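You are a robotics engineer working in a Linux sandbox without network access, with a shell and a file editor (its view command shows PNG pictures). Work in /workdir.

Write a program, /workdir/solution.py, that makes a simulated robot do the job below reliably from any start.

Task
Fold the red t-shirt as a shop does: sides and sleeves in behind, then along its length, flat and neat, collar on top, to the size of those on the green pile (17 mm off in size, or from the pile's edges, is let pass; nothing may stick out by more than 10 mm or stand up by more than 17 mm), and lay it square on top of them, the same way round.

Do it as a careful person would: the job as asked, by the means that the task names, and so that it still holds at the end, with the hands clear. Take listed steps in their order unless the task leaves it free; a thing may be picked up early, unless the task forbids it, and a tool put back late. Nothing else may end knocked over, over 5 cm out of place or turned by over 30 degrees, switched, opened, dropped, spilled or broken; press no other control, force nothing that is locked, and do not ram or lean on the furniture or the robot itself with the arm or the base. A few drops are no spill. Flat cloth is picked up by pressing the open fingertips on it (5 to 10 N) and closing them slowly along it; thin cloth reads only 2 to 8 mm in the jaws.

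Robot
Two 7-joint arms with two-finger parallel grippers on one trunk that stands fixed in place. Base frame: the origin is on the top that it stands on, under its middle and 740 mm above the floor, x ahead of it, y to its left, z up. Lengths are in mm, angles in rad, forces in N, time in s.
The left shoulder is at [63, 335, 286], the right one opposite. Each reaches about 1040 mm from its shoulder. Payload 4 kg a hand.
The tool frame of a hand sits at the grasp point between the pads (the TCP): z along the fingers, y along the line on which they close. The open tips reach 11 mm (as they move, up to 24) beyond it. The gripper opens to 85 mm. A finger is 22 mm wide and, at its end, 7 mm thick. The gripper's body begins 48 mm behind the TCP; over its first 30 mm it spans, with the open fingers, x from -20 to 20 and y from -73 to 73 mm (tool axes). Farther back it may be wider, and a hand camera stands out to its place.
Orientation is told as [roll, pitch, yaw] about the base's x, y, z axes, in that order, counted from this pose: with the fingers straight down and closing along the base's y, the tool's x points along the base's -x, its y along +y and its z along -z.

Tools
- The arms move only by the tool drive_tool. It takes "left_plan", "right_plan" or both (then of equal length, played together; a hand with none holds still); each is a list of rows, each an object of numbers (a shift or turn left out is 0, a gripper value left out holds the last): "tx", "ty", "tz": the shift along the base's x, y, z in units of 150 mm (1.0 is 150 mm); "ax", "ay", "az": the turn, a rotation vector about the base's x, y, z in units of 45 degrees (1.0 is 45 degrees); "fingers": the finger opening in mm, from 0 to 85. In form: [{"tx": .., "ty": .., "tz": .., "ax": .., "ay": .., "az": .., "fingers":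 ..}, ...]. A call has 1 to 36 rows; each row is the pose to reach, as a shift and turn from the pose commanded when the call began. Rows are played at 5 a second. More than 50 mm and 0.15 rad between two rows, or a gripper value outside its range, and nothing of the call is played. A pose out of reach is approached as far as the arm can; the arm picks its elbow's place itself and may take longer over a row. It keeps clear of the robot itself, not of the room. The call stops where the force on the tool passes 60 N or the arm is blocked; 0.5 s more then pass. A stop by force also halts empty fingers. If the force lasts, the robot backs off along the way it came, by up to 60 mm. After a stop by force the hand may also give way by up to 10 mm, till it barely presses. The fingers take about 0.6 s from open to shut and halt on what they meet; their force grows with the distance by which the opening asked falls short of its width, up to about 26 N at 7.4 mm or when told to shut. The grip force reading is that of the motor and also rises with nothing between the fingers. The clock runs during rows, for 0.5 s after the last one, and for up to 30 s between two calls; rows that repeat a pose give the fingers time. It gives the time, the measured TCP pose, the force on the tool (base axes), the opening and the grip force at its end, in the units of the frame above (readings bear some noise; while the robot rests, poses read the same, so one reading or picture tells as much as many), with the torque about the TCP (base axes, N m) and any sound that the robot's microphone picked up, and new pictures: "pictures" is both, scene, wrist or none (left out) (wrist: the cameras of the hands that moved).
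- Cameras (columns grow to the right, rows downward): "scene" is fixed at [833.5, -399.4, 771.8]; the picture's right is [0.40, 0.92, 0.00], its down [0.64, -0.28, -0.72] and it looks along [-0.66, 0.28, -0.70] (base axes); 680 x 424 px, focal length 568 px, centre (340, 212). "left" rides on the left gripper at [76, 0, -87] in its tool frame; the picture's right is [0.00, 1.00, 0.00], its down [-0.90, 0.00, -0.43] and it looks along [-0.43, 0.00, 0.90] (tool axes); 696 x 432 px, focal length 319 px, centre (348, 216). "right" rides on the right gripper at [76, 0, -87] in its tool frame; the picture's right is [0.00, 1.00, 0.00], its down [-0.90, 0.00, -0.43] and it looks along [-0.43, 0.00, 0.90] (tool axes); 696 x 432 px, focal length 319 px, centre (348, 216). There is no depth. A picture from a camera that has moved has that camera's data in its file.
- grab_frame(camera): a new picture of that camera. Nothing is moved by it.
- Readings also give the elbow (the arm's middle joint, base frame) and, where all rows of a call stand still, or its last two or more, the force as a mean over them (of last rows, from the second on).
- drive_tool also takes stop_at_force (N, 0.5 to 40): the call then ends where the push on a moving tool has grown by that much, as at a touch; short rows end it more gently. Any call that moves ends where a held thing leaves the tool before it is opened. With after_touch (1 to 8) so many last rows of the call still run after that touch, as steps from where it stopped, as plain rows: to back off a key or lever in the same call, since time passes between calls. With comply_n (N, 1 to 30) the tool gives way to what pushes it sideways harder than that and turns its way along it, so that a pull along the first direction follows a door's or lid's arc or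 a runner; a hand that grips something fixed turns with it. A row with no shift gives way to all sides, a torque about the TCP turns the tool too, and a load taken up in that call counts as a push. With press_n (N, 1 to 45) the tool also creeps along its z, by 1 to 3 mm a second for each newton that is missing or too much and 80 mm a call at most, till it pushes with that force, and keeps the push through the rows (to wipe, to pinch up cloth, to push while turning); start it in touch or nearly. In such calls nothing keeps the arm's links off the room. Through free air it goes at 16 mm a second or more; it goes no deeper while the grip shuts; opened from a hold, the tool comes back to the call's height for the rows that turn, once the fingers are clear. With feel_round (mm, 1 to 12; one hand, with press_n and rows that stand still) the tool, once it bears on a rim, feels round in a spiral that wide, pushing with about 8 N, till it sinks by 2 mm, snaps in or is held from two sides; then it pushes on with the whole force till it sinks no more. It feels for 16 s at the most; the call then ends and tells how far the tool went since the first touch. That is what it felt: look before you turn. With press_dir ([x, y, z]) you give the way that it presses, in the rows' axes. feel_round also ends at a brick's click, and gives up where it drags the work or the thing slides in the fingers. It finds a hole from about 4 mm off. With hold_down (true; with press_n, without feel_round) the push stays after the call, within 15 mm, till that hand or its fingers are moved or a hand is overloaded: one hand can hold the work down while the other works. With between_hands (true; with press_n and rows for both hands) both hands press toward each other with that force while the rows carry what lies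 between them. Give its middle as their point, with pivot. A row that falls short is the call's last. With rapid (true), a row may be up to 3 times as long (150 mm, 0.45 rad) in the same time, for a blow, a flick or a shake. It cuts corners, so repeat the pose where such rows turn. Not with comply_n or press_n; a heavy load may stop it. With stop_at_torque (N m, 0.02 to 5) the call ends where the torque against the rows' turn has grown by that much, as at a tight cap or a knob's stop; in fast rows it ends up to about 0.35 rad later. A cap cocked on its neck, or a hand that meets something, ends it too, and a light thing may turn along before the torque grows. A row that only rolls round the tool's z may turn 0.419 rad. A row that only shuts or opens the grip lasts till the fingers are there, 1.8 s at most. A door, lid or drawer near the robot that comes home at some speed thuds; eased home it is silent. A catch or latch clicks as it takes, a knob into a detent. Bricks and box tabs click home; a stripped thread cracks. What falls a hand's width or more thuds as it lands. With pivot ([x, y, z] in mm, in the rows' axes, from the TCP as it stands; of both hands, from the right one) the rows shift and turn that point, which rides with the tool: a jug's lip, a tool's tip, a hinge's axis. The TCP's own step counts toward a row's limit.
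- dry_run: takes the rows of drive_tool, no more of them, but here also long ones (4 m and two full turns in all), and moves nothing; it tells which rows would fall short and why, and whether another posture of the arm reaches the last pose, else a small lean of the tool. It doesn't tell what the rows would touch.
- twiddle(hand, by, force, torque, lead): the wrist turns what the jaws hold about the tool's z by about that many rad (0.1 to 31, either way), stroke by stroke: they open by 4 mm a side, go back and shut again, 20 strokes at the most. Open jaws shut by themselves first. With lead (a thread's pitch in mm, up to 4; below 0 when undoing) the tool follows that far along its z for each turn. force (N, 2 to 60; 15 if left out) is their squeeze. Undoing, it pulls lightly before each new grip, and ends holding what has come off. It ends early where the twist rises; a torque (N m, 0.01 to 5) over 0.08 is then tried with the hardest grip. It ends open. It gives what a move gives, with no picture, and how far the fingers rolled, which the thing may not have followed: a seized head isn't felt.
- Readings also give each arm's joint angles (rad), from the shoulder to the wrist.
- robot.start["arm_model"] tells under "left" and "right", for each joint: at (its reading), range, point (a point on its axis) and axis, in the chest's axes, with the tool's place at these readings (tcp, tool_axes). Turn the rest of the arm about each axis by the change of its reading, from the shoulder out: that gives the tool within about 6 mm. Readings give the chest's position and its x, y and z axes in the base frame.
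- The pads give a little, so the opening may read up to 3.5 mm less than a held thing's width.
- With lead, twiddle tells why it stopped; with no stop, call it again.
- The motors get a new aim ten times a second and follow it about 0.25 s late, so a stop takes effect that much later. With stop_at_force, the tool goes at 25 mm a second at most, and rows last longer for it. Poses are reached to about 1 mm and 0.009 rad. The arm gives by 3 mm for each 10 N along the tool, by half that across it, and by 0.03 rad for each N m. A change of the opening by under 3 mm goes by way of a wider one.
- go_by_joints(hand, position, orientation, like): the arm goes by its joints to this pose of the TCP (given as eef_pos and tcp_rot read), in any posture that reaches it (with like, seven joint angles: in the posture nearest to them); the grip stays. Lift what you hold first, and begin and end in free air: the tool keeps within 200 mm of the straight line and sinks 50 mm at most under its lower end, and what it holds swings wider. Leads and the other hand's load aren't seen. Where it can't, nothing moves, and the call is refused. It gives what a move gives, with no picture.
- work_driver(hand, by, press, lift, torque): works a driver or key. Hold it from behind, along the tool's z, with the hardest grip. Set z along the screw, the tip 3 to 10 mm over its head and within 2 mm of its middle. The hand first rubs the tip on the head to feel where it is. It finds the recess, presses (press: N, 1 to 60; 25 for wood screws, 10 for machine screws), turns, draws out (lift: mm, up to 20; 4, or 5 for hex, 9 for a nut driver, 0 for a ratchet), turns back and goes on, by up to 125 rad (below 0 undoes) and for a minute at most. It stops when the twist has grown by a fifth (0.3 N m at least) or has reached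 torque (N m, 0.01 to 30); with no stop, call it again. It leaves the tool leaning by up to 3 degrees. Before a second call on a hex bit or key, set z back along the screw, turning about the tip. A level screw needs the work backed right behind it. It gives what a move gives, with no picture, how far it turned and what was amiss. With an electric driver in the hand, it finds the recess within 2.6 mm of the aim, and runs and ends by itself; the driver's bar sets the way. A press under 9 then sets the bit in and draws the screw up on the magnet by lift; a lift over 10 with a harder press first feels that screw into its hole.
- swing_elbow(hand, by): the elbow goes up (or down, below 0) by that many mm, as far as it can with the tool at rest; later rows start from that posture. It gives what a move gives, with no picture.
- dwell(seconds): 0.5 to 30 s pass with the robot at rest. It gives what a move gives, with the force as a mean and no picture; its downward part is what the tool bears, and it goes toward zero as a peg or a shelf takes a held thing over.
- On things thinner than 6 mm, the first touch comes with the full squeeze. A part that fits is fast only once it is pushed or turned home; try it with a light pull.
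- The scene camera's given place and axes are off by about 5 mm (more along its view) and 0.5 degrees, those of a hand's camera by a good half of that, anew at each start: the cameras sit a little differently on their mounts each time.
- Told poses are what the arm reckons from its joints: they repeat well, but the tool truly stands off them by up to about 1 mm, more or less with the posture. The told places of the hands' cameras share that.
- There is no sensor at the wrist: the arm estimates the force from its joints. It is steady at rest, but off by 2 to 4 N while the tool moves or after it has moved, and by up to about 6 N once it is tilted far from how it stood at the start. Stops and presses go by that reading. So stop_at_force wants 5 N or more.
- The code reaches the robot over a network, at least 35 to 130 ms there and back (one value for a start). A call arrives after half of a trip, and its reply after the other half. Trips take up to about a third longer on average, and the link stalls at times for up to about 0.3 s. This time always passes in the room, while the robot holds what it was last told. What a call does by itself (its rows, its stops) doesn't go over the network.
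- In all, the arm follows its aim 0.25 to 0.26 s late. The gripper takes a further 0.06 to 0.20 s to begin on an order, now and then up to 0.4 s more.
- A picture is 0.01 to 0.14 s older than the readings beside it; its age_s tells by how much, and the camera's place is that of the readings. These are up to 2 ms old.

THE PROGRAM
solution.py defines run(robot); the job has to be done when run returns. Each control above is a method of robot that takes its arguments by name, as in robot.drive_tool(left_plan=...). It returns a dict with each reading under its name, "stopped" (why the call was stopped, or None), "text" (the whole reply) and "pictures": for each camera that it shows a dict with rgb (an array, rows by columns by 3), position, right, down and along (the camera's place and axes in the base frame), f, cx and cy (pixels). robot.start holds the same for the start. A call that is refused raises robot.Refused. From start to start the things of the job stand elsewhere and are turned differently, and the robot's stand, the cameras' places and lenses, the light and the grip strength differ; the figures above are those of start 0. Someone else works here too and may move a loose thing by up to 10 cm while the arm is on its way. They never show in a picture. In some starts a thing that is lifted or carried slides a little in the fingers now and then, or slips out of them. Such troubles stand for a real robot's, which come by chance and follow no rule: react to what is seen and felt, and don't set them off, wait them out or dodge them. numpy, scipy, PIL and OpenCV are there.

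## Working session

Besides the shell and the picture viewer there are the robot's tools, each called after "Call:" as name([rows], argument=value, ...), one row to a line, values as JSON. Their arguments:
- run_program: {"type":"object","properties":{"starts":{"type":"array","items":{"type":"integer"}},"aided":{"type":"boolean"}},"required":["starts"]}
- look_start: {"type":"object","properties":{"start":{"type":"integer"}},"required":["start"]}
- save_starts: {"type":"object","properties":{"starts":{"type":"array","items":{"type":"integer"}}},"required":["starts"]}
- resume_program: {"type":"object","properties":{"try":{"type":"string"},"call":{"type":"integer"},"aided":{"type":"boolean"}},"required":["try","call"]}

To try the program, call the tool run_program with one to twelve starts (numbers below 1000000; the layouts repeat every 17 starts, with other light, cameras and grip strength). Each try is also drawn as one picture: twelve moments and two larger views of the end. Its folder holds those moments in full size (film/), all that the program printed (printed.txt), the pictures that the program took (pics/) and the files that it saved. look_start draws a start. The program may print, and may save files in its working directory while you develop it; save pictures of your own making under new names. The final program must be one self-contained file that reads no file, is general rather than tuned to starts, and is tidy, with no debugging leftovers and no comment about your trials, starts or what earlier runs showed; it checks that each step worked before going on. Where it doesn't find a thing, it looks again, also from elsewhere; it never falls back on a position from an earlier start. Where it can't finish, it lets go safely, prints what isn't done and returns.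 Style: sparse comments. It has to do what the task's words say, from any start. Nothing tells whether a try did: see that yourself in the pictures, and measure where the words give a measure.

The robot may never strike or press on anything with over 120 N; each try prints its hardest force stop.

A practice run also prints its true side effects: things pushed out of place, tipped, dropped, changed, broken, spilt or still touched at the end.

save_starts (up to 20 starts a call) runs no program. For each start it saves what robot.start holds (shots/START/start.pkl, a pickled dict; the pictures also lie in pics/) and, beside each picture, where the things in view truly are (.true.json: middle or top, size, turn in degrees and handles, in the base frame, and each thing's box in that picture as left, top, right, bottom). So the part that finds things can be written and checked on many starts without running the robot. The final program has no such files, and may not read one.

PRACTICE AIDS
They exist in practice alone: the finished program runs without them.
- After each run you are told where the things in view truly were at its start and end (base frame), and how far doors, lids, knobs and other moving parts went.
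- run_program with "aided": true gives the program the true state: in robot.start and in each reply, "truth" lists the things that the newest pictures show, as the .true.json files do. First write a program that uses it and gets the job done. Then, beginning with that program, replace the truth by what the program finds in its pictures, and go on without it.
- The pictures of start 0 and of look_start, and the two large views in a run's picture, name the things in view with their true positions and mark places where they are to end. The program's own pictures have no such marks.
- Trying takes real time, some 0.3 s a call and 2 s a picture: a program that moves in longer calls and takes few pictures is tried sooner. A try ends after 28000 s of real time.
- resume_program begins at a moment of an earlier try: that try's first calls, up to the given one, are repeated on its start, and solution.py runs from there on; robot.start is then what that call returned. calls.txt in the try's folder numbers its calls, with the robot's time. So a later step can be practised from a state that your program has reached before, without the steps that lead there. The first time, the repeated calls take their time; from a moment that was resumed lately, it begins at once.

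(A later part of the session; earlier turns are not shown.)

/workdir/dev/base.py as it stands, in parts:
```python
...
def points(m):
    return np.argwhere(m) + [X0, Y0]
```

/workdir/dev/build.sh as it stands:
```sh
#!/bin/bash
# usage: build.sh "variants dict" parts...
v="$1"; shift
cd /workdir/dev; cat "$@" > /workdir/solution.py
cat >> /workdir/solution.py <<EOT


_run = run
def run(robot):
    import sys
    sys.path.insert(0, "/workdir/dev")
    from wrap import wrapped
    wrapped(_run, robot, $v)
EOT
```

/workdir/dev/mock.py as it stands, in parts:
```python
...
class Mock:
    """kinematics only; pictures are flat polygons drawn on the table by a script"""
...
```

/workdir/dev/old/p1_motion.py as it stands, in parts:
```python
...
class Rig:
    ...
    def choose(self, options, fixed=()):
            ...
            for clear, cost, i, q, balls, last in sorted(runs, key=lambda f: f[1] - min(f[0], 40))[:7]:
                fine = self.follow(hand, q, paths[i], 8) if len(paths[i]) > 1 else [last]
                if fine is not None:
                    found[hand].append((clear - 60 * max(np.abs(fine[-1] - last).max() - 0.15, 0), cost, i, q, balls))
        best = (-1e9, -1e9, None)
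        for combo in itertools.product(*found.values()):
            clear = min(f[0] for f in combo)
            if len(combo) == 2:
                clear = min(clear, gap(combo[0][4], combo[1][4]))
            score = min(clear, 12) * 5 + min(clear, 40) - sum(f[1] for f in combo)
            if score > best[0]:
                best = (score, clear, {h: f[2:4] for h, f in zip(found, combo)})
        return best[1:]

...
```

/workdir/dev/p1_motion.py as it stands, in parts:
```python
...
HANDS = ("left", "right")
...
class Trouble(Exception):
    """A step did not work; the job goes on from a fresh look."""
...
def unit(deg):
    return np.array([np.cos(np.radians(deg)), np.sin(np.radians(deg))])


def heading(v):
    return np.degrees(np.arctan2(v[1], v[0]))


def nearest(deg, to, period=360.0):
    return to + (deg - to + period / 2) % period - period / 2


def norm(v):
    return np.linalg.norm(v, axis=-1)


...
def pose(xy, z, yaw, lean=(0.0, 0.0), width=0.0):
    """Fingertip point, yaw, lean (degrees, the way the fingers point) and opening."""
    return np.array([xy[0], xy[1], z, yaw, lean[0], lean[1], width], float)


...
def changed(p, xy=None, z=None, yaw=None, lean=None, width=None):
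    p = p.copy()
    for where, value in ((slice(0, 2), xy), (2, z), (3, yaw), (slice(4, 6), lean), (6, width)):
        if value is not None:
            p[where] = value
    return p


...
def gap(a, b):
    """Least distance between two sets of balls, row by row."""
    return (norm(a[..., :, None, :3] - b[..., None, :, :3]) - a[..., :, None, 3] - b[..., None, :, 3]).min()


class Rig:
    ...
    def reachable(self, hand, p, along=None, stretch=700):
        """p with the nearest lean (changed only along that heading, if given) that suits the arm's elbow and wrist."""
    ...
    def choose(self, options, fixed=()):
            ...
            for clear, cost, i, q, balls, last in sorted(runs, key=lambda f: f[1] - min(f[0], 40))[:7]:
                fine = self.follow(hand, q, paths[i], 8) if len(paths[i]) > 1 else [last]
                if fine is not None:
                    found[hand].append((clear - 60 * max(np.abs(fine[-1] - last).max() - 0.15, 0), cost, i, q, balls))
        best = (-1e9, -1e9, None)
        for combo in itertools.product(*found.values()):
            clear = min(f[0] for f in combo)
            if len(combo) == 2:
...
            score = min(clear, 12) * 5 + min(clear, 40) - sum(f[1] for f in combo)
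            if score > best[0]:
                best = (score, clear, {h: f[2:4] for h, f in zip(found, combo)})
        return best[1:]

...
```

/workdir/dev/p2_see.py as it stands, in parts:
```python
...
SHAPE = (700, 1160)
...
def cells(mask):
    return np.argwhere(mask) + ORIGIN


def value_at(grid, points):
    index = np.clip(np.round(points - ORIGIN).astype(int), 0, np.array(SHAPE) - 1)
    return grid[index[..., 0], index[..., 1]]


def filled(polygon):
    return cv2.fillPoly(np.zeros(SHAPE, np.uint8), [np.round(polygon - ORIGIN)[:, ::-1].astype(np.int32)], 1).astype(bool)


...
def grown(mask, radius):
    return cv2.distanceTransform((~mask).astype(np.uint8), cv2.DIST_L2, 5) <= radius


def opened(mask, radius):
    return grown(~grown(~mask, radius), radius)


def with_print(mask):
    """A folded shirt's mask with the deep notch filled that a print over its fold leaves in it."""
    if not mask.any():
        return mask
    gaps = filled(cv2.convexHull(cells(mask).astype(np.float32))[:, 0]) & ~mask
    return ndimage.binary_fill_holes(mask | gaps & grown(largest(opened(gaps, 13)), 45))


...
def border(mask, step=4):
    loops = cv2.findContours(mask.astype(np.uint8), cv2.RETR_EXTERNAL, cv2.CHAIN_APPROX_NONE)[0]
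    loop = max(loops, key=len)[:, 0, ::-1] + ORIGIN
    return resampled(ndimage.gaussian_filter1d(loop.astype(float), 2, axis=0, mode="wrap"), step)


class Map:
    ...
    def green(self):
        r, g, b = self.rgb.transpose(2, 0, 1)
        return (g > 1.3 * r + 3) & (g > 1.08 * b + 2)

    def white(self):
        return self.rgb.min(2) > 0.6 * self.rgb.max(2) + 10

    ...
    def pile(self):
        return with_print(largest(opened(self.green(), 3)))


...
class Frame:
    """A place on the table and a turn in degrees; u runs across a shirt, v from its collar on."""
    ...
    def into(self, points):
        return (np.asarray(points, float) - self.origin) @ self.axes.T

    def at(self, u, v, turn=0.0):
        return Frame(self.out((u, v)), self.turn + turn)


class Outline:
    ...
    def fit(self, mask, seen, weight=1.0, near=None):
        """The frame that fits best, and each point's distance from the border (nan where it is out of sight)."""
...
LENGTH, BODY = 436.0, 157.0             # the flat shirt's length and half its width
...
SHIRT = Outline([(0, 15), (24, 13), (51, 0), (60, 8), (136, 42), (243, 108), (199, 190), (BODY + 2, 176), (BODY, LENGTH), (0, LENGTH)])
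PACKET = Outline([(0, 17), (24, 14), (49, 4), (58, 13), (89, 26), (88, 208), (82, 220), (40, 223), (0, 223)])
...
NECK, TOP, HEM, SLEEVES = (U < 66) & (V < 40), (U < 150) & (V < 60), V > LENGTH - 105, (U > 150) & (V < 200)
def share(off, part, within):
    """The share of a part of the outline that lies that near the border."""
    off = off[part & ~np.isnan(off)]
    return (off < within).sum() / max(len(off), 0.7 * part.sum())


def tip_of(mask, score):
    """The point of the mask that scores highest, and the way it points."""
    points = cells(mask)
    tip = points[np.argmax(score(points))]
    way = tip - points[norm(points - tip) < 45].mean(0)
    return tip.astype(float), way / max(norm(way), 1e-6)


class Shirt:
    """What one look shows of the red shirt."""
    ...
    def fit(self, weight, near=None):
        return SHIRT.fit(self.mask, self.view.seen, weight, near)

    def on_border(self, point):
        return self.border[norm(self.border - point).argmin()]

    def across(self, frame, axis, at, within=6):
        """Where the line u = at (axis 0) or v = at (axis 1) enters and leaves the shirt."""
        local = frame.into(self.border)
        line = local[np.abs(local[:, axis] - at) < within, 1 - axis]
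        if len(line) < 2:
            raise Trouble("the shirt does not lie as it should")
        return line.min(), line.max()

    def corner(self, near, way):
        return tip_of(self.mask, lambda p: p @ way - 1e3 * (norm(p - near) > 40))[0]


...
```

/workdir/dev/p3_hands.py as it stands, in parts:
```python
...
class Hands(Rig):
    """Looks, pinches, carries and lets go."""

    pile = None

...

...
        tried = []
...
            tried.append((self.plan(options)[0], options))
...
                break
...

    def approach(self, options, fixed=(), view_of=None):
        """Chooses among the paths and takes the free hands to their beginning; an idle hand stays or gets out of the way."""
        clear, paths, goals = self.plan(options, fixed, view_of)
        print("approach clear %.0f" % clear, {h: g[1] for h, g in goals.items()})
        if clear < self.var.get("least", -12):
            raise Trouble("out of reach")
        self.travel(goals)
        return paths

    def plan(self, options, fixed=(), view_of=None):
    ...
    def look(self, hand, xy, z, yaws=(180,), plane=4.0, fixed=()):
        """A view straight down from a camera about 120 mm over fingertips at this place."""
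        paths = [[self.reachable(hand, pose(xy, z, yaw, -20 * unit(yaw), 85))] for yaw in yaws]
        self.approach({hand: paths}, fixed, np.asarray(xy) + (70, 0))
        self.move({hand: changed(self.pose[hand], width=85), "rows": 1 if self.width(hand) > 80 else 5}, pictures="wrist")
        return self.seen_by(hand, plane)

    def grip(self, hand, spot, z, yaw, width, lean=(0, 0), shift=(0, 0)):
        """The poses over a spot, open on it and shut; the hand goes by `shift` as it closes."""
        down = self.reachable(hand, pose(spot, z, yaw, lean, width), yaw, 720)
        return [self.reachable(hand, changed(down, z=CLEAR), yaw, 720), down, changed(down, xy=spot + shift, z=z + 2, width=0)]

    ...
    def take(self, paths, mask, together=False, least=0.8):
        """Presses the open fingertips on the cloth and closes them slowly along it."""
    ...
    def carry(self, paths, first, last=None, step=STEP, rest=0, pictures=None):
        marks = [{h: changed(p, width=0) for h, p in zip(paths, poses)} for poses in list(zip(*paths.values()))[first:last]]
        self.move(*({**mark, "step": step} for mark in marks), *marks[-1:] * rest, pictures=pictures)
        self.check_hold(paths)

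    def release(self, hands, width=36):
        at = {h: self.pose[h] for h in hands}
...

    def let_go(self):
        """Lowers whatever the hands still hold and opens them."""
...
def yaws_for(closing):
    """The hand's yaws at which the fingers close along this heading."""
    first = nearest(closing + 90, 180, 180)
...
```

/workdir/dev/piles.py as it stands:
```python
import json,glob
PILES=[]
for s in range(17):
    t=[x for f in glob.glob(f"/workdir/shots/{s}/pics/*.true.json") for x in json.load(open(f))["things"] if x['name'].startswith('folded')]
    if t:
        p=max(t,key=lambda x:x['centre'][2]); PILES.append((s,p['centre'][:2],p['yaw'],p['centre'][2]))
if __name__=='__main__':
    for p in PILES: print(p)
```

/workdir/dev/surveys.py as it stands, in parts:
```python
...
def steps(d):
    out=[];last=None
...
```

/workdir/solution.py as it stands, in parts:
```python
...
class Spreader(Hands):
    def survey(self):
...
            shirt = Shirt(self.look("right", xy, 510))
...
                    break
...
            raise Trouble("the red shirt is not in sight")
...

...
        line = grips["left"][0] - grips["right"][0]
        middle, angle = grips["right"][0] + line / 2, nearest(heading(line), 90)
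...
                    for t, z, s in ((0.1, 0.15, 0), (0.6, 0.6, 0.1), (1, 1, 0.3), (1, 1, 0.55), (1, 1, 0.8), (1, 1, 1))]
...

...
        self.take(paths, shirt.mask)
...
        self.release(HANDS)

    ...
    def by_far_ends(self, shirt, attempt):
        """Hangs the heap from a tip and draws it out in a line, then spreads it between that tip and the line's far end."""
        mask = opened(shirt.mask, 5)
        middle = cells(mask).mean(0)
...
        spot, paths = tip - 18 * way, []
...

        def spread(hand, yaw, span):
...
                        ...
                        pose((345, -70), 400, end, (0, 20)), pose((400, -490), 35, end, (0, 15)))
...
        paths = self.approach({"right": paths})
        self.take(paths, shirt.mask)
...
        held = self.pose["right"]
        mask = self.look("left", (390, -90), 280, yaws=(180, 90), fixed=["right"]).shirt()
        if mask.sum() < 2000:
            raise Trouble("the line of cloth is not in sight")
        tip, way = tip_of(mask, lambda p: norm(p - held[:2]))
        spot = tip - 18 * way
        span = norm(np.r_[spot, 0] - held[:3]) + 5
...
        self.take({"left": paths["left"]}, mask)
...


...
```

View /tmp/m.png

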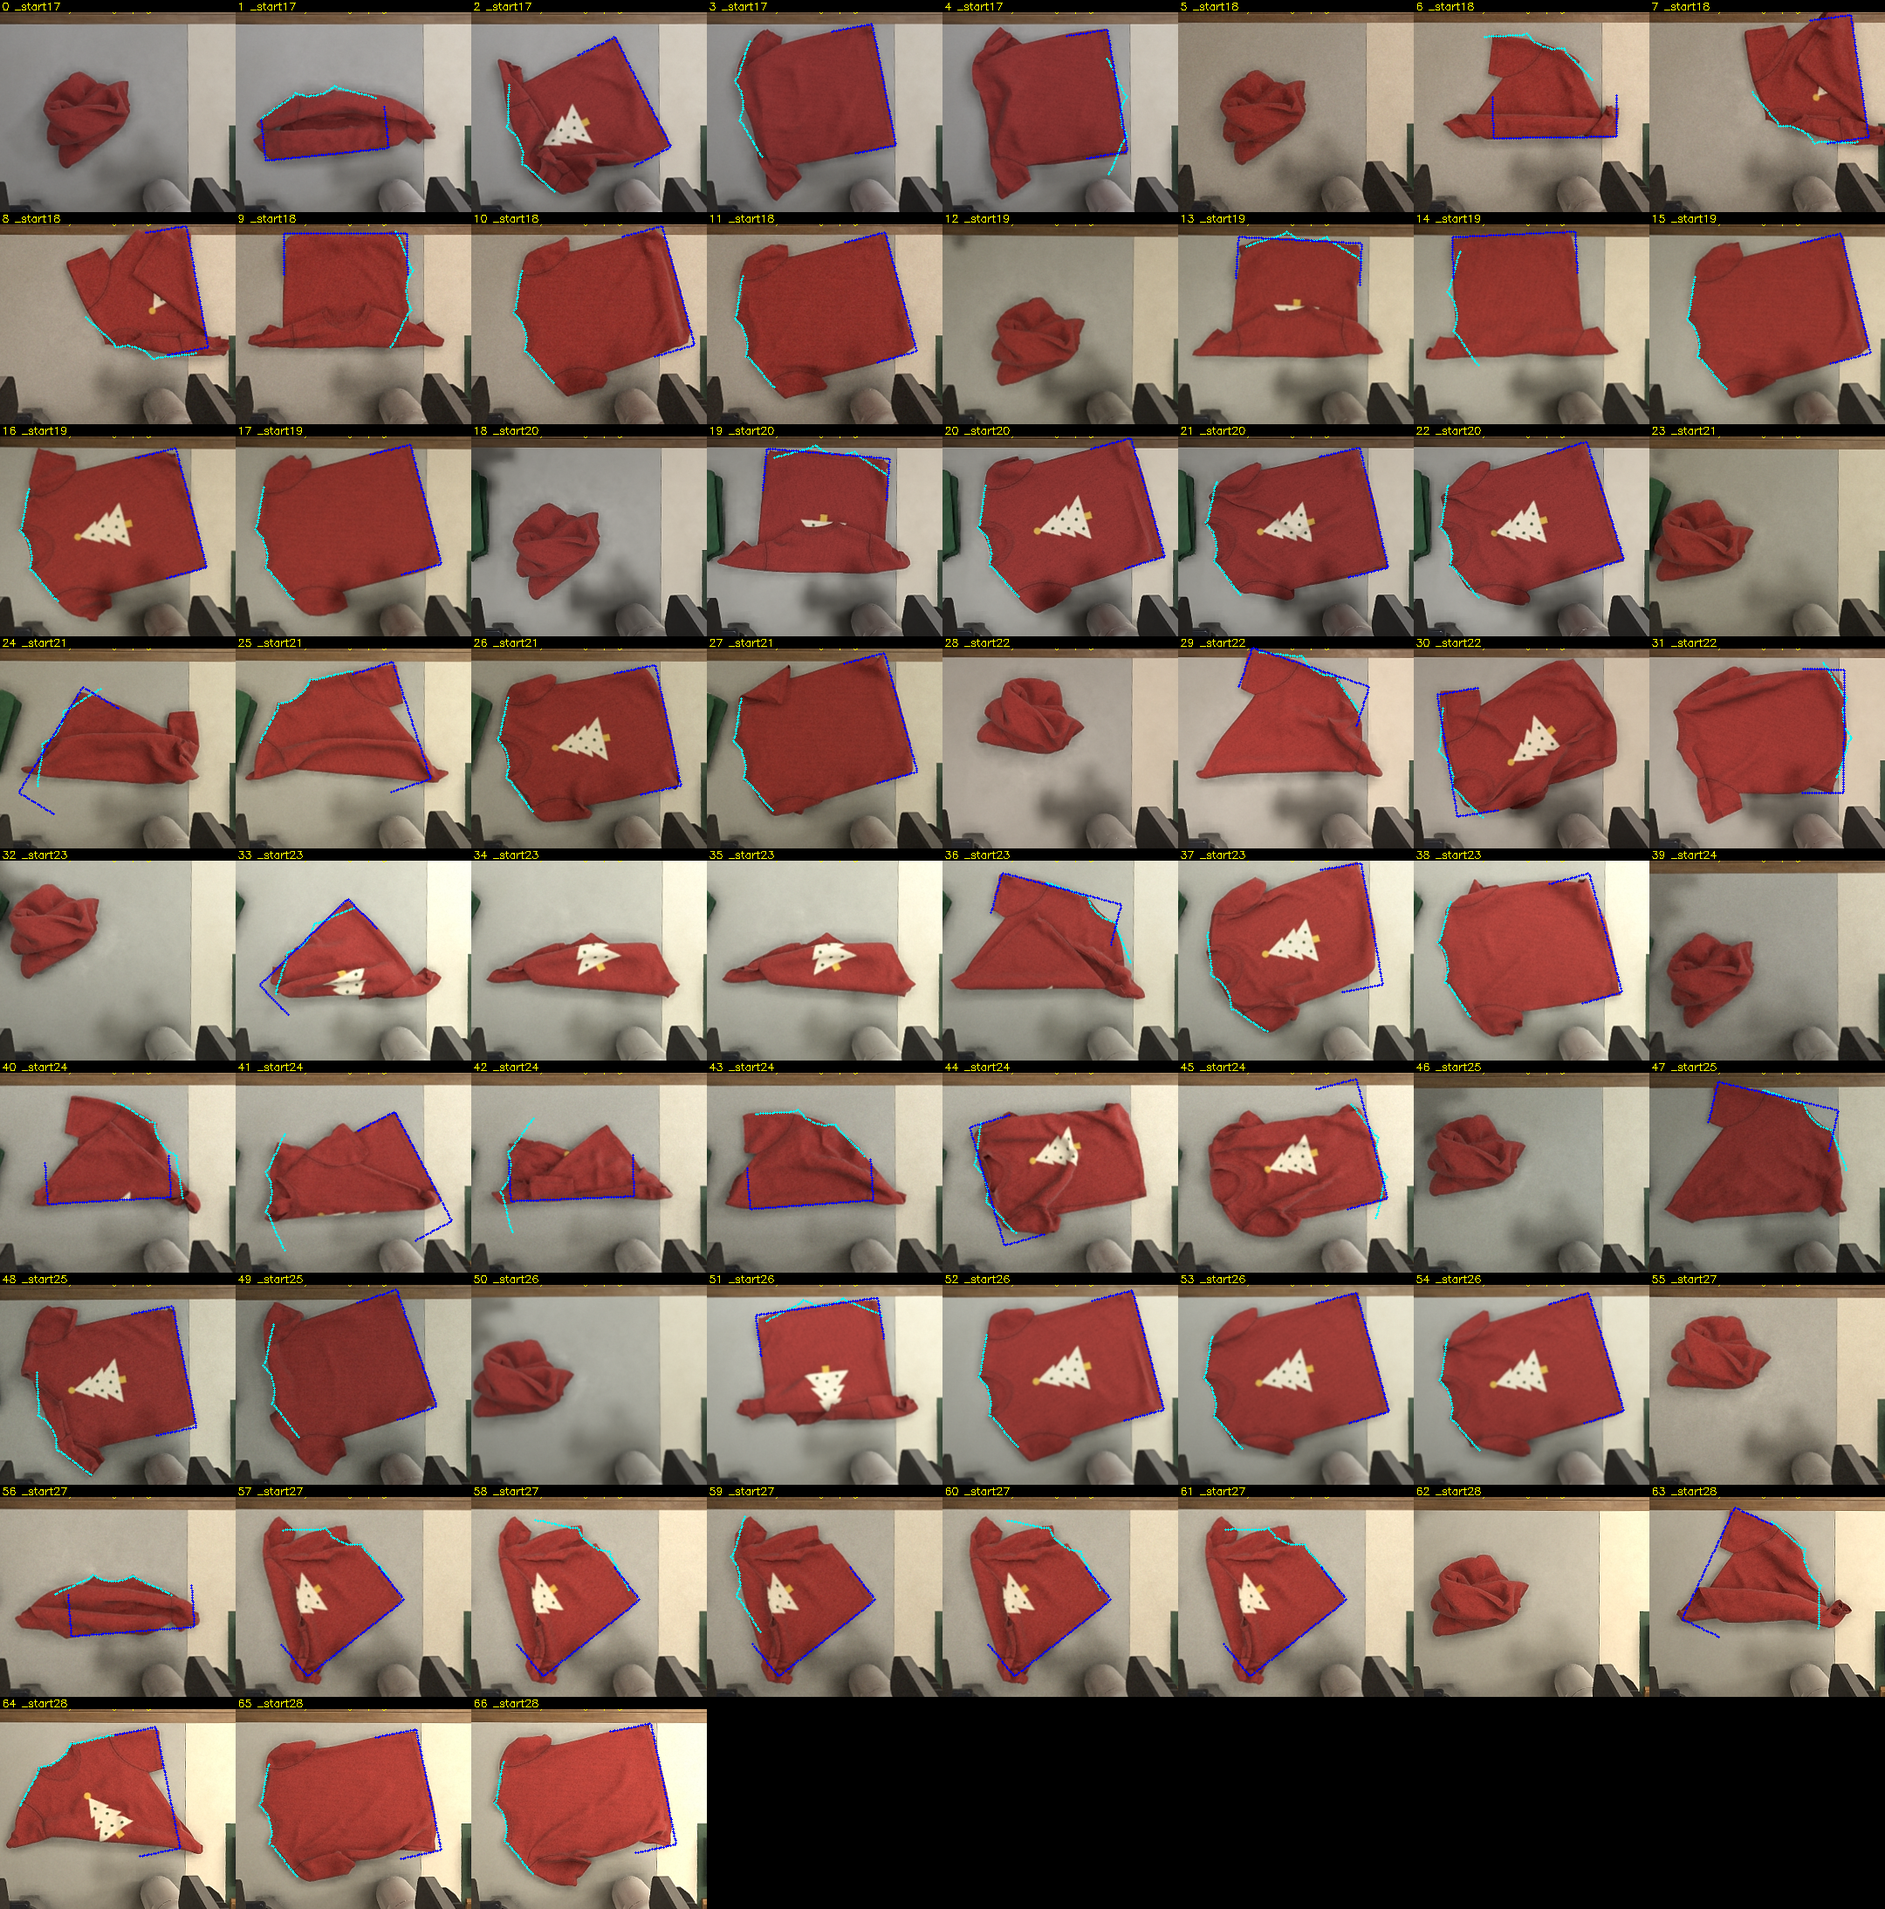

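```bash
cd /workdir/dev; cat > p4_spread.py <<'E'


# ---------------------------------------------------------------- spreading

SIDE = {"left": -1, "right": 1}
FLAT = Frame((362, -458), 12)           # where the shirt is spread face up, to be folded
TURNED = Frame((242, -22), 195)         # where it is spread face down, the other way round, on the way there
TURNING_PLACE = np.array([345.0, -170.0])


class Spreader(Hands):
    def survey(self):
        """Finds the red shirt, and looks at it from where all of it is in sight."""
        places, found = [(240, -200), (330, -330), (330, 40), (240, -200)], []
        for xy in places:
            shirt = Shirt(self.look("right", xy, 510))
            if shirt.area > 0.06:
                found.append((value_at(shirt.view.seen, shirt.border + 6 * border(shirt.mask, 2)[1]).mean(), shirt))
                if found[-1][0] > 0.9:
                    break
        if not found:
            raise Trouble("the red shirt is not in sight")
        return max(found, key=lambda f: f[0])[1]

    def laying(self, grips, span, hang, goal):
        """Paths that lift the cloth at two grips (place, closing heading), turn it until the left hand stands along
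        the goal's u, and draw it out on the table against the goal's v until the hands' middle is at the goal."""
        line = grips["left"][0] - grips["right"][0]
        middle, angle = grips["right"][0] + line / 2, nearest(heading(line), 90)
        stations = [(middle + t * (TURNING_PLACE - middle), z * (hang + 50), angle + s * (goal.turn - angle), 0)
                    for t, z, s in ((0.1, 0.15, 0), (0.6, 0.6, 0.1), (1, 1, 0.3), (1, 1, 0.55), (1, 1, 0.8), (1, 1, 1))]
        stations += [(goal.out((0, back)), z, goal.turn, lean) for back, z, lean in
                     ((hang + 55, hang + 55, 10), (hang - 40, hang - 35, 25), (0.6 * hang, 0.58 * hang, 25), (0.3 * hang, 0.27 * hang, 25), (30, 22, 25), (0, 12, 25))]
        return {hand: [self.grip(hand, spot, self.ground(spot), yaw, 40) +
                       [self.reachable(hand, pose(c - SIDE[hand] * span / 2 * unit(a), z, yaw + a - angle, lean * goal.axes[1])) for c, z, a, lean in stations]
                       for yaw in yaws_for(closing)] for hand, (spot, closing) in grips.items()}

    def lay(self, shirt, spots, closing, flip, span, hang, goal):
        """Lifts the shirt at the two spots and lays it out; the left hand takes spots[flip] if it can."""
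        choices = [self.laying({h: (spots[-f * SIDE[h]], closing) for h in HANDS}, span, hang, goal) for f in (flip, -flip)]
        paths = self.approach(self.best_of(choices))
        self.take(paths, shirt.mask)
        self.carry(paths, 3, 10, rest=5)
        self.carry(paths, 10)
        self.release(HANDS)

    def by_shoulders(self, shirt, frame):
        spots = {s: shirt.on_border(frame.out((s * 125, 37))) + 8 * frame.axes[1] for s in (-1, 1)}
        span = np.clip(norm(spots[1] - spots[-1]), 238, 256)
        self.lay(shirt, spots, frame.turn + 90, 1 if shirt.face_up else -1, span, LENGTH - 58, FLAT.at(0, 52))

    def by_hem(self, shirt, frame):
        spots = {s: shirt.corner(frame.out((s * BODY, LENGTH)), (s, 1) @ frame.axes) - (10 * s, 16) @ frame.axes for s in (-1, 1)}
        goal = TURNED.at(0, LENGTH - 21, -180)
        self.lay(shirt, spots, frame.turn, 1 if shirt.face_up else -1, norm(spots[1] - spots[-1]) + 5, LENGTH - 32, goal)

    def by_far_ends(self, shirt, attempt):
        """Hangs the heap from a tip and draws it out in a line, then spreads it between that tip and the line's far end."""
        mask = opened(shirt.mask, 5)
        middle = cells(mask).mean(0)
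        tip, way = tip_of(mask, lambda p: norm(p - middle) + 0.6 * min(attempt, 1) * (p - middle) @ unit(140 * attempt) - 1e3 * ~in_reach(p))
        spot, paths = tip - 18 * way, []
        z = self.ground(spot)

        def spread(hand, yaw, span):
            return [self.reachable(hand, pose((x, -195 - SIDE[hand] * span / 2), h, yaw, (0, lean * SIDE[hand])))
                    for x, h, lean in ((400, 300, 20), (475, 370, 20), (465, 290, 20), (345, 170, 10), (225, 45, 0))]

        for yaw in yaws_for(heading(way) + 90):
            end = nearest(90, yaw + nearest(-90 - heading(way), 0), 180)
            for end in (end, end - 180, end + 180):
                line = (pose(spot + 0.15 * ((380, -150) - spot), z + 140, yaw), pose((340, -45), 490, end, (0, 20)),
                        pose((345, -70), 400, end, (0, 20)), pose((400, -490), 35, end, (0, 15)))
                paths.append(self.grip("right", spot, z, yaw, 44) + [self.reachable("right", p) for p in line] + spread("right", end, 440))
        paths = self.approach({"right": paths})
        self.take(paths, shirt.mask)
        self.carry(paths, 3, 7)
        held = self.pose["right"]
        mask = self.look("left", (390, -90), 280, yaws=(180, 90), fixed=["right"]).shirt()
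        if mask.sum() < 2000:
            raise Trouble("the line of cloth is not in sight")
        tip, way = tip_of(mask, lambda p: norm(p - held[:2]))
        spot = tip - 18 * way
        span = norm(np.r_[spot, 0] - held[:3]) + 5
        left = [self.grip("left", spot, self.ground(spot), yaw, 44) + [self.reachable("left", pose(spot, 60 + self.ground(spot), yaw), yaw)] +
                spread("left", nearest(90, yaw, 180), span) for yaw in yaws_for(heading(way) + 90)]
        paths = self.approach({"left": left, "right": [[held] * 3 + [changed(held, z=70)] + spread("right", held[3], span)]}, ["right"])
        self.take({"left": paths["left"]}, mask)
        self.carry(paths, 3)
        self.release(HANDS)


def in_reach(points):
    """Where a hand can come down clear of the robot's bases, the table's edge and the things beside it."""
    bases = np.array([(0, 0), (63, 335), (63, -335)])
    return (points[..., 0] < 492) & (points[..., 0] > 60) & (np.abs(points[..., 1] + 55) < 430) & (norm(points[..., None, :] - bases).min(-1) > 135)
E
cat > p5_fold.py <<'E'


# ---------------------------------------------------------------- folding

CREASE = 88.0                           # from the shirt's middle line to a side fold
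FOLD = 231.0                            # from the collar's tips to the fold across
STRIP = Frame((393, -452), 3)           # where the shirt lies once its sides are in


class Folder(Spreader):
    def over_pile(self, spot, plane):
        return self.look("left", np.add(spot, (-42, 0)), 255, plane=plane)

    def find_pile(self):
        """Finds the top shirt of the green pile, from straight above it."""
        near = self.pile and self.pile.out((0, PACKET_LENGTH / 2))
        places = [(310, 200), (300, 60), (230, 280), (330, -200)]
        for _ in range(8):
            if near is None and not places:
                break
            spot = places.pop(0) if near is None else near
            view = self.over_pile(spot, PILE_TOP - 12)
            mask, near = view.pile(), None
            if mask.sum() > 0.15 * PACKET.area:
                frame, off = PACKET.fit(mask, view.seen & ~grown(view.shirt(), 4))
                near = frame.out((0, PACKET_LENGTH / 2))
                print("pile", near, frame.turn, (off < 8).mean(), mask.sum() / PACKET.area)
                if norm(near - spot) < 30 and (off < 8).mean() > 0.7:
                    self.pile = frame
                    return
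        raise Trouble("the green pile is not in sight")

    def pins(self, shirt, frame, u):
        """Where the right hand takes the shoulder and the left hand the hem on the line u."""
        top, bottom = shirt.across(frame, 0, u)
        return {"right": frame.out((u, top + 16)), "left": frame.out((u, bottom - 15))}

    def fold_far_side(self, shirt, frame):
        """Hangs the shirt from its far fold line and lays it out again, that side and its sleeve underneath."""
        pins = self.pins(shirt, frame, CREASE)
        middle, span = (pins["left"] + pins["right"]) / 2, norm(pins["left"] - pins["right"]) + 6
        turn = nearest(frame.turn, STRIP.turn)
        end, out = STRIP.out((CREASE - 16, 31 + span / 2)), STRIP.axes[0]
        stations = [(middle - 10 * out, 60, turn, 0), (middle - 70 * out, 240, turn, 0)]
        stations += [(end - back * out, z, STRIP.turn + more, lean) for back, z, more, lean in
                     ((255, 365, 5, 0), (255, 335, 5, 0), (235, 245, 4, 5), (163, 160, 3, 10), (80, 75, 1, 15), (25, 24, 0, 20), (0, 13, 0, 20))]
        paths = self.approach({h: [self.grip(h, pins[h], 0, yaw, 40) +
                                   [self.reachable(h, pose(c - SIDE[h] * span / 2 * unit(a + 90), z, yaw + a - turn, -lean * out)) for c, z, a, lean in stations]
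                                   for yaw in yaws_for(turn)] for h in HANDS})
        self.take(paths, shirt.mask)
        self.carry(paths, 3, 6, rest=4)
        self.carry(paths, 6, step=35)
        self.release(HANDS, 30)

    def along_fold(self, shirt):
        """The frame that has the far fold on u = CREASE and the collar's tips on v = 0, if the shirt lies well along it."""
        frame, vs = STRIP, np.arange(60, LENGTH - 45, 15)
        for _ in range(3):
            frame = frame.at(0, frame.into(shirt.border)[:, 1].min())
            edge = np.array([shirt.across(frame, 1, v)[1] for v in vs])
            slope, u = np.polyfit(vs, edge, 1)
            frame = frame.at(u - CREASE, 0, -np.degrees(np.arctan(slope)))
        neck, off = shirt.fit(NECK + 1e-3, frame)
        bent, aside, length = np.abs(edge - u - slope * vs).max(), frame.into(neck.origin)[0], frame.into(shirt.border)[:, 1].max()
        hem = [shirt.across(frame, 0, u)[1] for u in (-70, -35, 0, 35, 70)]
        print("edge", frame.origin, "%.1f bent %.1f aside %.1f length %.0f neck %.2f" % (frame.turn, bent, aside, length, share(off, NECK, 8)), np.array(hem))
        if not shirt.face_up or bent > 8 or abs(aside) > 18 or abs(length - LENGTH - 2) > 16 or np.ptp(hem) > 24:
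            raise Trouble("the side fold is not straight")
        return frame

    def fold_near_side(self, shirt):
        """Raises the near fold line until its side and sleeve hang free, and lays it back over them."""
        frame = self.along_fold(shirt)
        sides = np.array([shirt.across(frame, 1, v)[0] for v in range(220, 410, 30)])
        print("sides", sides)
        if np.abs(sides + BODY).max() > 28:
            raise Trouble("the near side does not lie flat")
        pins, out = self.pins(shirt, frame, -CREASE), -frame.axes[0]
        stations = ((35, 55, 0), (80, 125, 0), (160, 172, 0), (155, 150, 0), (100, 108, 8), (55, 55, 16), (28, 22, 22), (17, 14, 22))
        paths = self.approach({h: [self.grip(h, pins[h], 0, yaw, 40, shift=-19 * out) +
                                   [self.reachable(h, pose(pins[h] - back * out - SIDE[h] * 3 * frame.axes[1], z, yaw, -lean * out)) for back, z, lean in stations]
                                   for yaw in yaws_for(frame.turn)] for h in HANDS})
        self.take(paths, shirt.mask)
        self.carry(paths, 3, 6, step=35, rest=4)
        self.carry(paths, 6, step=25)
        self.release(HANDS, 30)

    def hanging(self, fold, side, ahead):
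        """Paths that hang the strip from its fold line and lay it on the pile, collar first.

        The hands pinch near the middle, where the folded-in sides hang in balance, and so they lean apart;
        over the pile both also lean by `side` away from the wall and by `ahead` toward the collar.
        """
        half, apart = self.var.get("u", 50), self.var.get("apart", 14.5)
        goal = Frame(self.pile.out((0, PACKET_LENGTH - 23)), nearest(self.pile.turn, fold.turn))
        over, way, high = goal.out((0, -213)), goal.axes[1], PILE_TOP + 255
        stations = [(fold.origin, z, fold.turn, 0, 0) for z in (60, 170, high)]
        stations += [(fold.origin + (t ** 2, t) * (over - fold.origin), high, fold.turn + t * (goal.turn - fold.turn), t * ahead, t)
                     for t in (0.2, 0.4, 0.6, 0.8, 1)]
        stations += [(goal.out((0, -back)), PILE_TOP + z, goal.turn, lean, 1) for back, z, lean in
                     ((213, 220, ahead), (175, 183, ahead), (115, 118, ahead), (50, 50, 20), (15, 26, 20), (0, 20, 20))]
        return {h: [self.grip(h, fold.out((s * half, 0)), 3, yaw, 44, -s * apart * fold.axes[0]) +
                    [self.reachable(h, pose(c + s * half * unit(a), z, yaw + a - fold.turn, -lean * way - (s * apart + k * side) * unit(a)))
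                     for c, z, a, lean, k in stations] for yaw in yaws_for(fold.turn + 90)] for h, s in SIDE.items()}

    def fold_and_stack(self, shirt):
        frame = self.along_fold(shirt)
        spans = np.array([shirt.across(frame, 1, v) for v in range(55, 416, 30)])
        print("widths", np.diff(spans).T)
        if np.abs(np.diff(spans) - 2 * CREASE - 4).max() > 14:
            raise Trouble("the strip is not as wide as it should be")
        self.find_pile()
        fold = frame.at(spans[:9].mean(), FOLD)
        paths = self.approach(self.best_of((self.hanging(fold, side, ahead) for ahead in (15, 25) for side in (0, 7, 14, 21, 28)), 18))
        self.take(paths, shirt.mask & ~shirt.view.white(), together=True)
        self.carry(paths, 3, 9, step=40)
        self.carry(paths, 9, 11, step=30, rest=6, pictures="wrist")
        self.carry(paths, 11, step=25)
        self.release(HANDS, 34)

    def check_packet(self):
        """Measures the folded shirt against the pile under it."""
        view = self.over_pile(self.pile.out((0, PACKET_LENGTH / 2)), PILE_TOP + 15)
        mask = with_print(view.shirt())
        if mask.sum() < 0.5 * PACKET.area:
            raise Trouble("the shirt does not lie on the pile")
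        frame, off = PACKET.fit(mask, view.seen, near=self.pile)
        local = self.pile.into(border(mask, 2)[0])
        edges = np.r_[local.min(0), local.max(0)] - (-PACKET_WIDTH / 2, 0, PACKET_WIDTH / 2, PACKET_LENGTH)
        own = frame.into(border(mask, 2)[0])
        size = np.ptp(own, axis=0)
        print("packet edges", edges, "size", size, "turn %.1f" % (frame.turn - self.pile.turn), "worst %.1f" % np.nanmax(off), "green", view.green().sum())
E
cat > p6_job.py <<'E'


# ---------------------------------------------------------------- the job

class Job(Folder):
    def __init__(self, robot):
        super().__init__(robot)
        self.steps = []

    def spread(self, shirt):
        """Begins to fold a shirt that lies flat, face up; else spreads it by the best part of it that shows."""
        if shirt.area > 0.32:
            whole, off = shirt.fit(1.0)
            top, top_off = shirt.fit(0.1 + TOP + NECK)
            hem, hem_off = shirt.fit(0.1 + HEM)
            body, shoulders, bottom = share(off, ~SLEEVES, 10), share(top_off, TOP, 12), share(hem_off, HEM, 12)
            shoulders *= abs(nearest(top.turn - whole.turn, 0)) < 20
            bottom *= abs(nearest(hem.turn - whole.turn, 0)) < 10
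            print("area %.2f body %.2f neck %.2f top %.2f hem %.2f up %d" % (shirt.area, body, share(top_off, NECK, 7), shoulders, bottom, shirt.face_up), whole.origin, whole.turn % 360)
            in_place = shirt.face_up and abs(nearest(whole.turn - FLAT.turn, 0)) < 35
            if in_place and body > 0.88 and shoulders > 0.93 and bottom > 0.87:
                return "far side", self.fold_far_side, shirt.fit(~SLEEVES + 0.01, whole)[0]
            last = self.steps[-1:]
            if bottom > 0.9 and (last == ["shoulders"] or shoulders < 0.93 and last != ["hem"]):
                return "hem", self.by_hem, hem
            if self.steps[-2:] != ["shoulders"] * 2 and (shoulders > 0.92 or shoulders > 0.7 and body > 0.55):
                return "shoulders", self.by_shoulders, top
        return "ends", self.by_far_ends, self.steps.count("ends")

    def step(self):
        """Looks, and does what comes next; True once the job is done."""
        last = self.steps[-1] if self.steps else None
        if self.pile is None:
            self.find_pile()
        if last == "stack":
            self.steps.append("check")
            self.check_packet()
            return True
        if last in ("far side", "near side"):
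            shirt = Shirt(self.look("right", (290, -225), 380, plane=7))
            name, action, *args = ("near side", self.fold_near_side) if last == "far side" else ("stack", self.fold_and_stack)
        else:
            shirt = self.survey()
            name, action, *args = self.spread(shirt)
        print("== do", name)
        self.steps.append(name)
        action(shirt, *args)
        return False

    def work(self):
        for _ in range(self.var.get("n", 14)):
            try:
                if self.step():
                    return True
            except Trouble as trouble:
                print("== trouble", trouble)
                self.steps.append("trouble")
                self.let_go()
        return False


def run(robot):
    job = Job(robot)
    job.var = robot.var
    job.steps = list(job.var.get("steps", []))
    done = job.work()
    print("== end", done, job.steps)
E
python3 - <<'E'
s=open('p3_hands.py').read()
s=s.replace('''    def approach(self,''','''    pile = None

    def ground(self, spot):
        """The height of what lies under a spot."""
        on_pile = self.pile and (np.abs(self.pile.into(spot) - (0, PACKET_LENGTH / 2)) < (PACKET_WIDTH / 2 + 25, PACKET_LENGTH / 2 + 25)).all()
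        return PILE_TOP if on_pile else 0.0

    def best_of(self, choices, enough=3):
        """The first of the choices that leaves the arms enough room, else the one that leaves the most."""
        tried = []
        for options in choices:
            tried.append((self.plan(options, wanted=enough)[0], options))
            if tried[-1][0] >= enough:
                break
        print("choices", np.array([t[0] for t in tried]))
        return max(tried, key=lambda t: t[0])[1]

    def approach(self,''',1).replace(", wanted=enough)",")")
open('p3_hands.py','w').write(s)
s=open('p2_see.py').read()
s=s.replace("PACKET_WIDTH, PACKET_LENGTH, PACKET_HEIGHT = 189.0, 229.0, 21.0","PACKET_WIDTH, PACKET_LENGTH, PILE_TOP = 189.0, 229.0, 42.0")
open('p2_see.py','w').write(s)
s=open('p1_motion.py').read()
s=s.replace("clear = min(clear, gap(combo[0][4], combo[1][4]))","clear = min(clear, gap(combo[0][4], combo[1][4]) + 18)")
open('p1_motion.py','w').write(s)
E
echo "p1_motion.py p2_see.py p3_hands.py p4_spread.py p5_fold.py p6_job.py" > parts; ./build.sh "{}" $(cat parts)
cat > t7.py <<'E'
from mock import *
import solution as S, diag
from solution import *
from piles import PILES
np.set_printoptions(precision=0,suppress=True,linewidth=200)
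class Stop(Exception): pass
class G(S.Job):
    var={}
    def approach(self,o,*a):
        c=self.plan(o)[0]; print('  clear %.0f'%c)
        if c<5: diag.why(self,{h:v[:3] for h,v in o.items()},S)
        raise Stop
g=G(Mock(9))
class Sh(Shirt):
    def __init__(s,poly,up=True):
        s.mask=filled(poly); s.border=border(s.mask,2)[0]; s.face_up=up
        s.view=type('V',(),dict(seen=np.ones(SHAPE,bool)))
def T(f,*a):
    print(f.__name__)
    try: f(*a)
    except Stop: pass
for up in (0,1):
    T(g.by_shoulders,Sh(TURNED.out(SHIRT.points),up),TURNED); T(g.by_hem,Sh(FLAT.out(SHIRT.points),up),FLAT)
T(g.fold_far_side,Sh(FLAT.out(SHIRT.points)),FLAT)
o=SHIRT.points.copy(); o[:,0]=np.minimum(o[:,0],88); T(g.fold_near_side,Sh(STRIP.out(o)))
for s,c,yaw,_ in PILES:
    g.pile=Frame(c,yaw+180).at(0,-114.5); print(s,c,yaw,end=' ')
    g.best_of((g.hanging(STRIP.at(0,FOLD), side, ahead) for ahead in (15, 25) for side in (0, 7, 14, 21, 28)), 18)
E
time python3 t7.py
```

```text
by_shoulders
choices [13.]
  clear 13
by_hem
choices [-31.  -5.]
  clear -5
    left 0 yaw 102>105 ['67 j6@9.0', '30 j6@10.0', '48 trunk@10.0']
    left 1 yaw -78>-75 ['19 j7@14.0', '-64 j7@14.0', '48 trunk@10.0']
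    left 2 yaw 282>285 ['19 j7@14.0', '-64 j7@14.0', '48 trunk@10.0']
    right 0 yaw 102>105 ['-4 trunk@11.3', '-19 back@10.0', '-257 j7@14.0']
    right 1 yaw -78>-75 ['-4 trunk@11.3', '-114 j7@14.0', '-129 j6@14.0']
    right 2 yaw 282>285 ['-4 trunk@11.3', '-114 j7@14.0', '-129 j6@14.0']
by_shoulders
choices [12.]
  clear 12
by_hem
choices [ -5. -31.]
  clear -5
    left 0 yaw 102>105 ['67 j6@9.0', '30 j6@10.0', '48 trunk@10.0']
    left 1 yaw -78>-75 ['19 j7@14.0', '-64 j7@14.0', '48 trunk@10.0']
    left 2 yaw 282>285 ['19 j7@14.0', '-64 j7@14.0', '48 trunk@10.0']
    right 0 yaw 102>105 ['-4 trunk@11.3', '-19 back@10.0', '-257 j7@14.0']
    right 1 yaw -78>-75 ['-4 trunk@11.3', '-114 j7@14.0', '-129 j6@14.0']
    right 2 yaw 282>285 ['-4 trunk@11.3', '-114 j7@14.0', '-129 j6@14.0']
fold_far_side
  clear 63
fold_near_side
edge [ 393. -451.] 3.0 bent 0.3 aside -0.3 length 436 neck 1.00 [435. 435. 436. 435. 435.]
sides [-159. -159. -159. -158. -158. -158. -158.]
  clear 31
0 [302.0, 251.0] 65.0 choices [-14. -14. -13. -13. -13. -15. -13.  16.  16.  16.]
1 [326.0, 261.0] 100.0 choices [-44.  -6.  10.  16.  17. -44.  -6.  17.  17.  17.]
3 [326.0, 131.0] 91.0 choices [12. 17. 17. 17. 17. 15. 16. 17. 17. 17.]
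4 [328.0, 141.0] 73.0 choices [16. 16. 16. 16. 16. 15. 15. 16. 16. 16.]
6 [375.0, 181.0] 66.0 choices [-14. -13.  16.  16.  16.  14.  15.  16.  16.  16.]
7 [268.0, 183.0] 74.0 choices [-14. -13. -13.   6.   7.  15.  15.  16.  16.  16.]
8 [303.0, 195.0] 104.0 choices [ -4. -15.  -1.  12.  17.   9.  17.  17.  17.  17.]
9 [324.0, 226.0] 85.0 choices [13. 16. 16. 17. 17. 15. 16. 17. 17. 17.]
10 [322.0, 205.0] 110.0 choices [-17. -10.   6.  17.  18. -17.  17.  18.  17.  15.]
11 [301.0, 268.0] 117.0 choices [-96. -62. -27.   1.  15. -96. -62. -27.   9.  16.]
12 [273.0, 222.0] 90.0 choices [11.  4. -1. -4.  3. 15. 16. 17. 17. 17.]
13 [377.0, 149.0] 85.0 choices [16. 17. 17. 17. 17. 15. 16. 17. 17. 17.]
14 [308.0, 216.0] 121.0 choices [-52. -24.  -8.  11.  17. -52. -19.  15.  13.  17.]
15 [329.0, 129.0] 83.0 choices [16. 17. 17. 17. 17. 15. 16. 17. 17. 17.]
16 [345.0, 271.0] 85.0 choices [-24.  15.  16.  17.  17. -18.  16.  17.  17.  17.]
real	8m40.457s
user	7m38.981s
sys	0m0.373s
```

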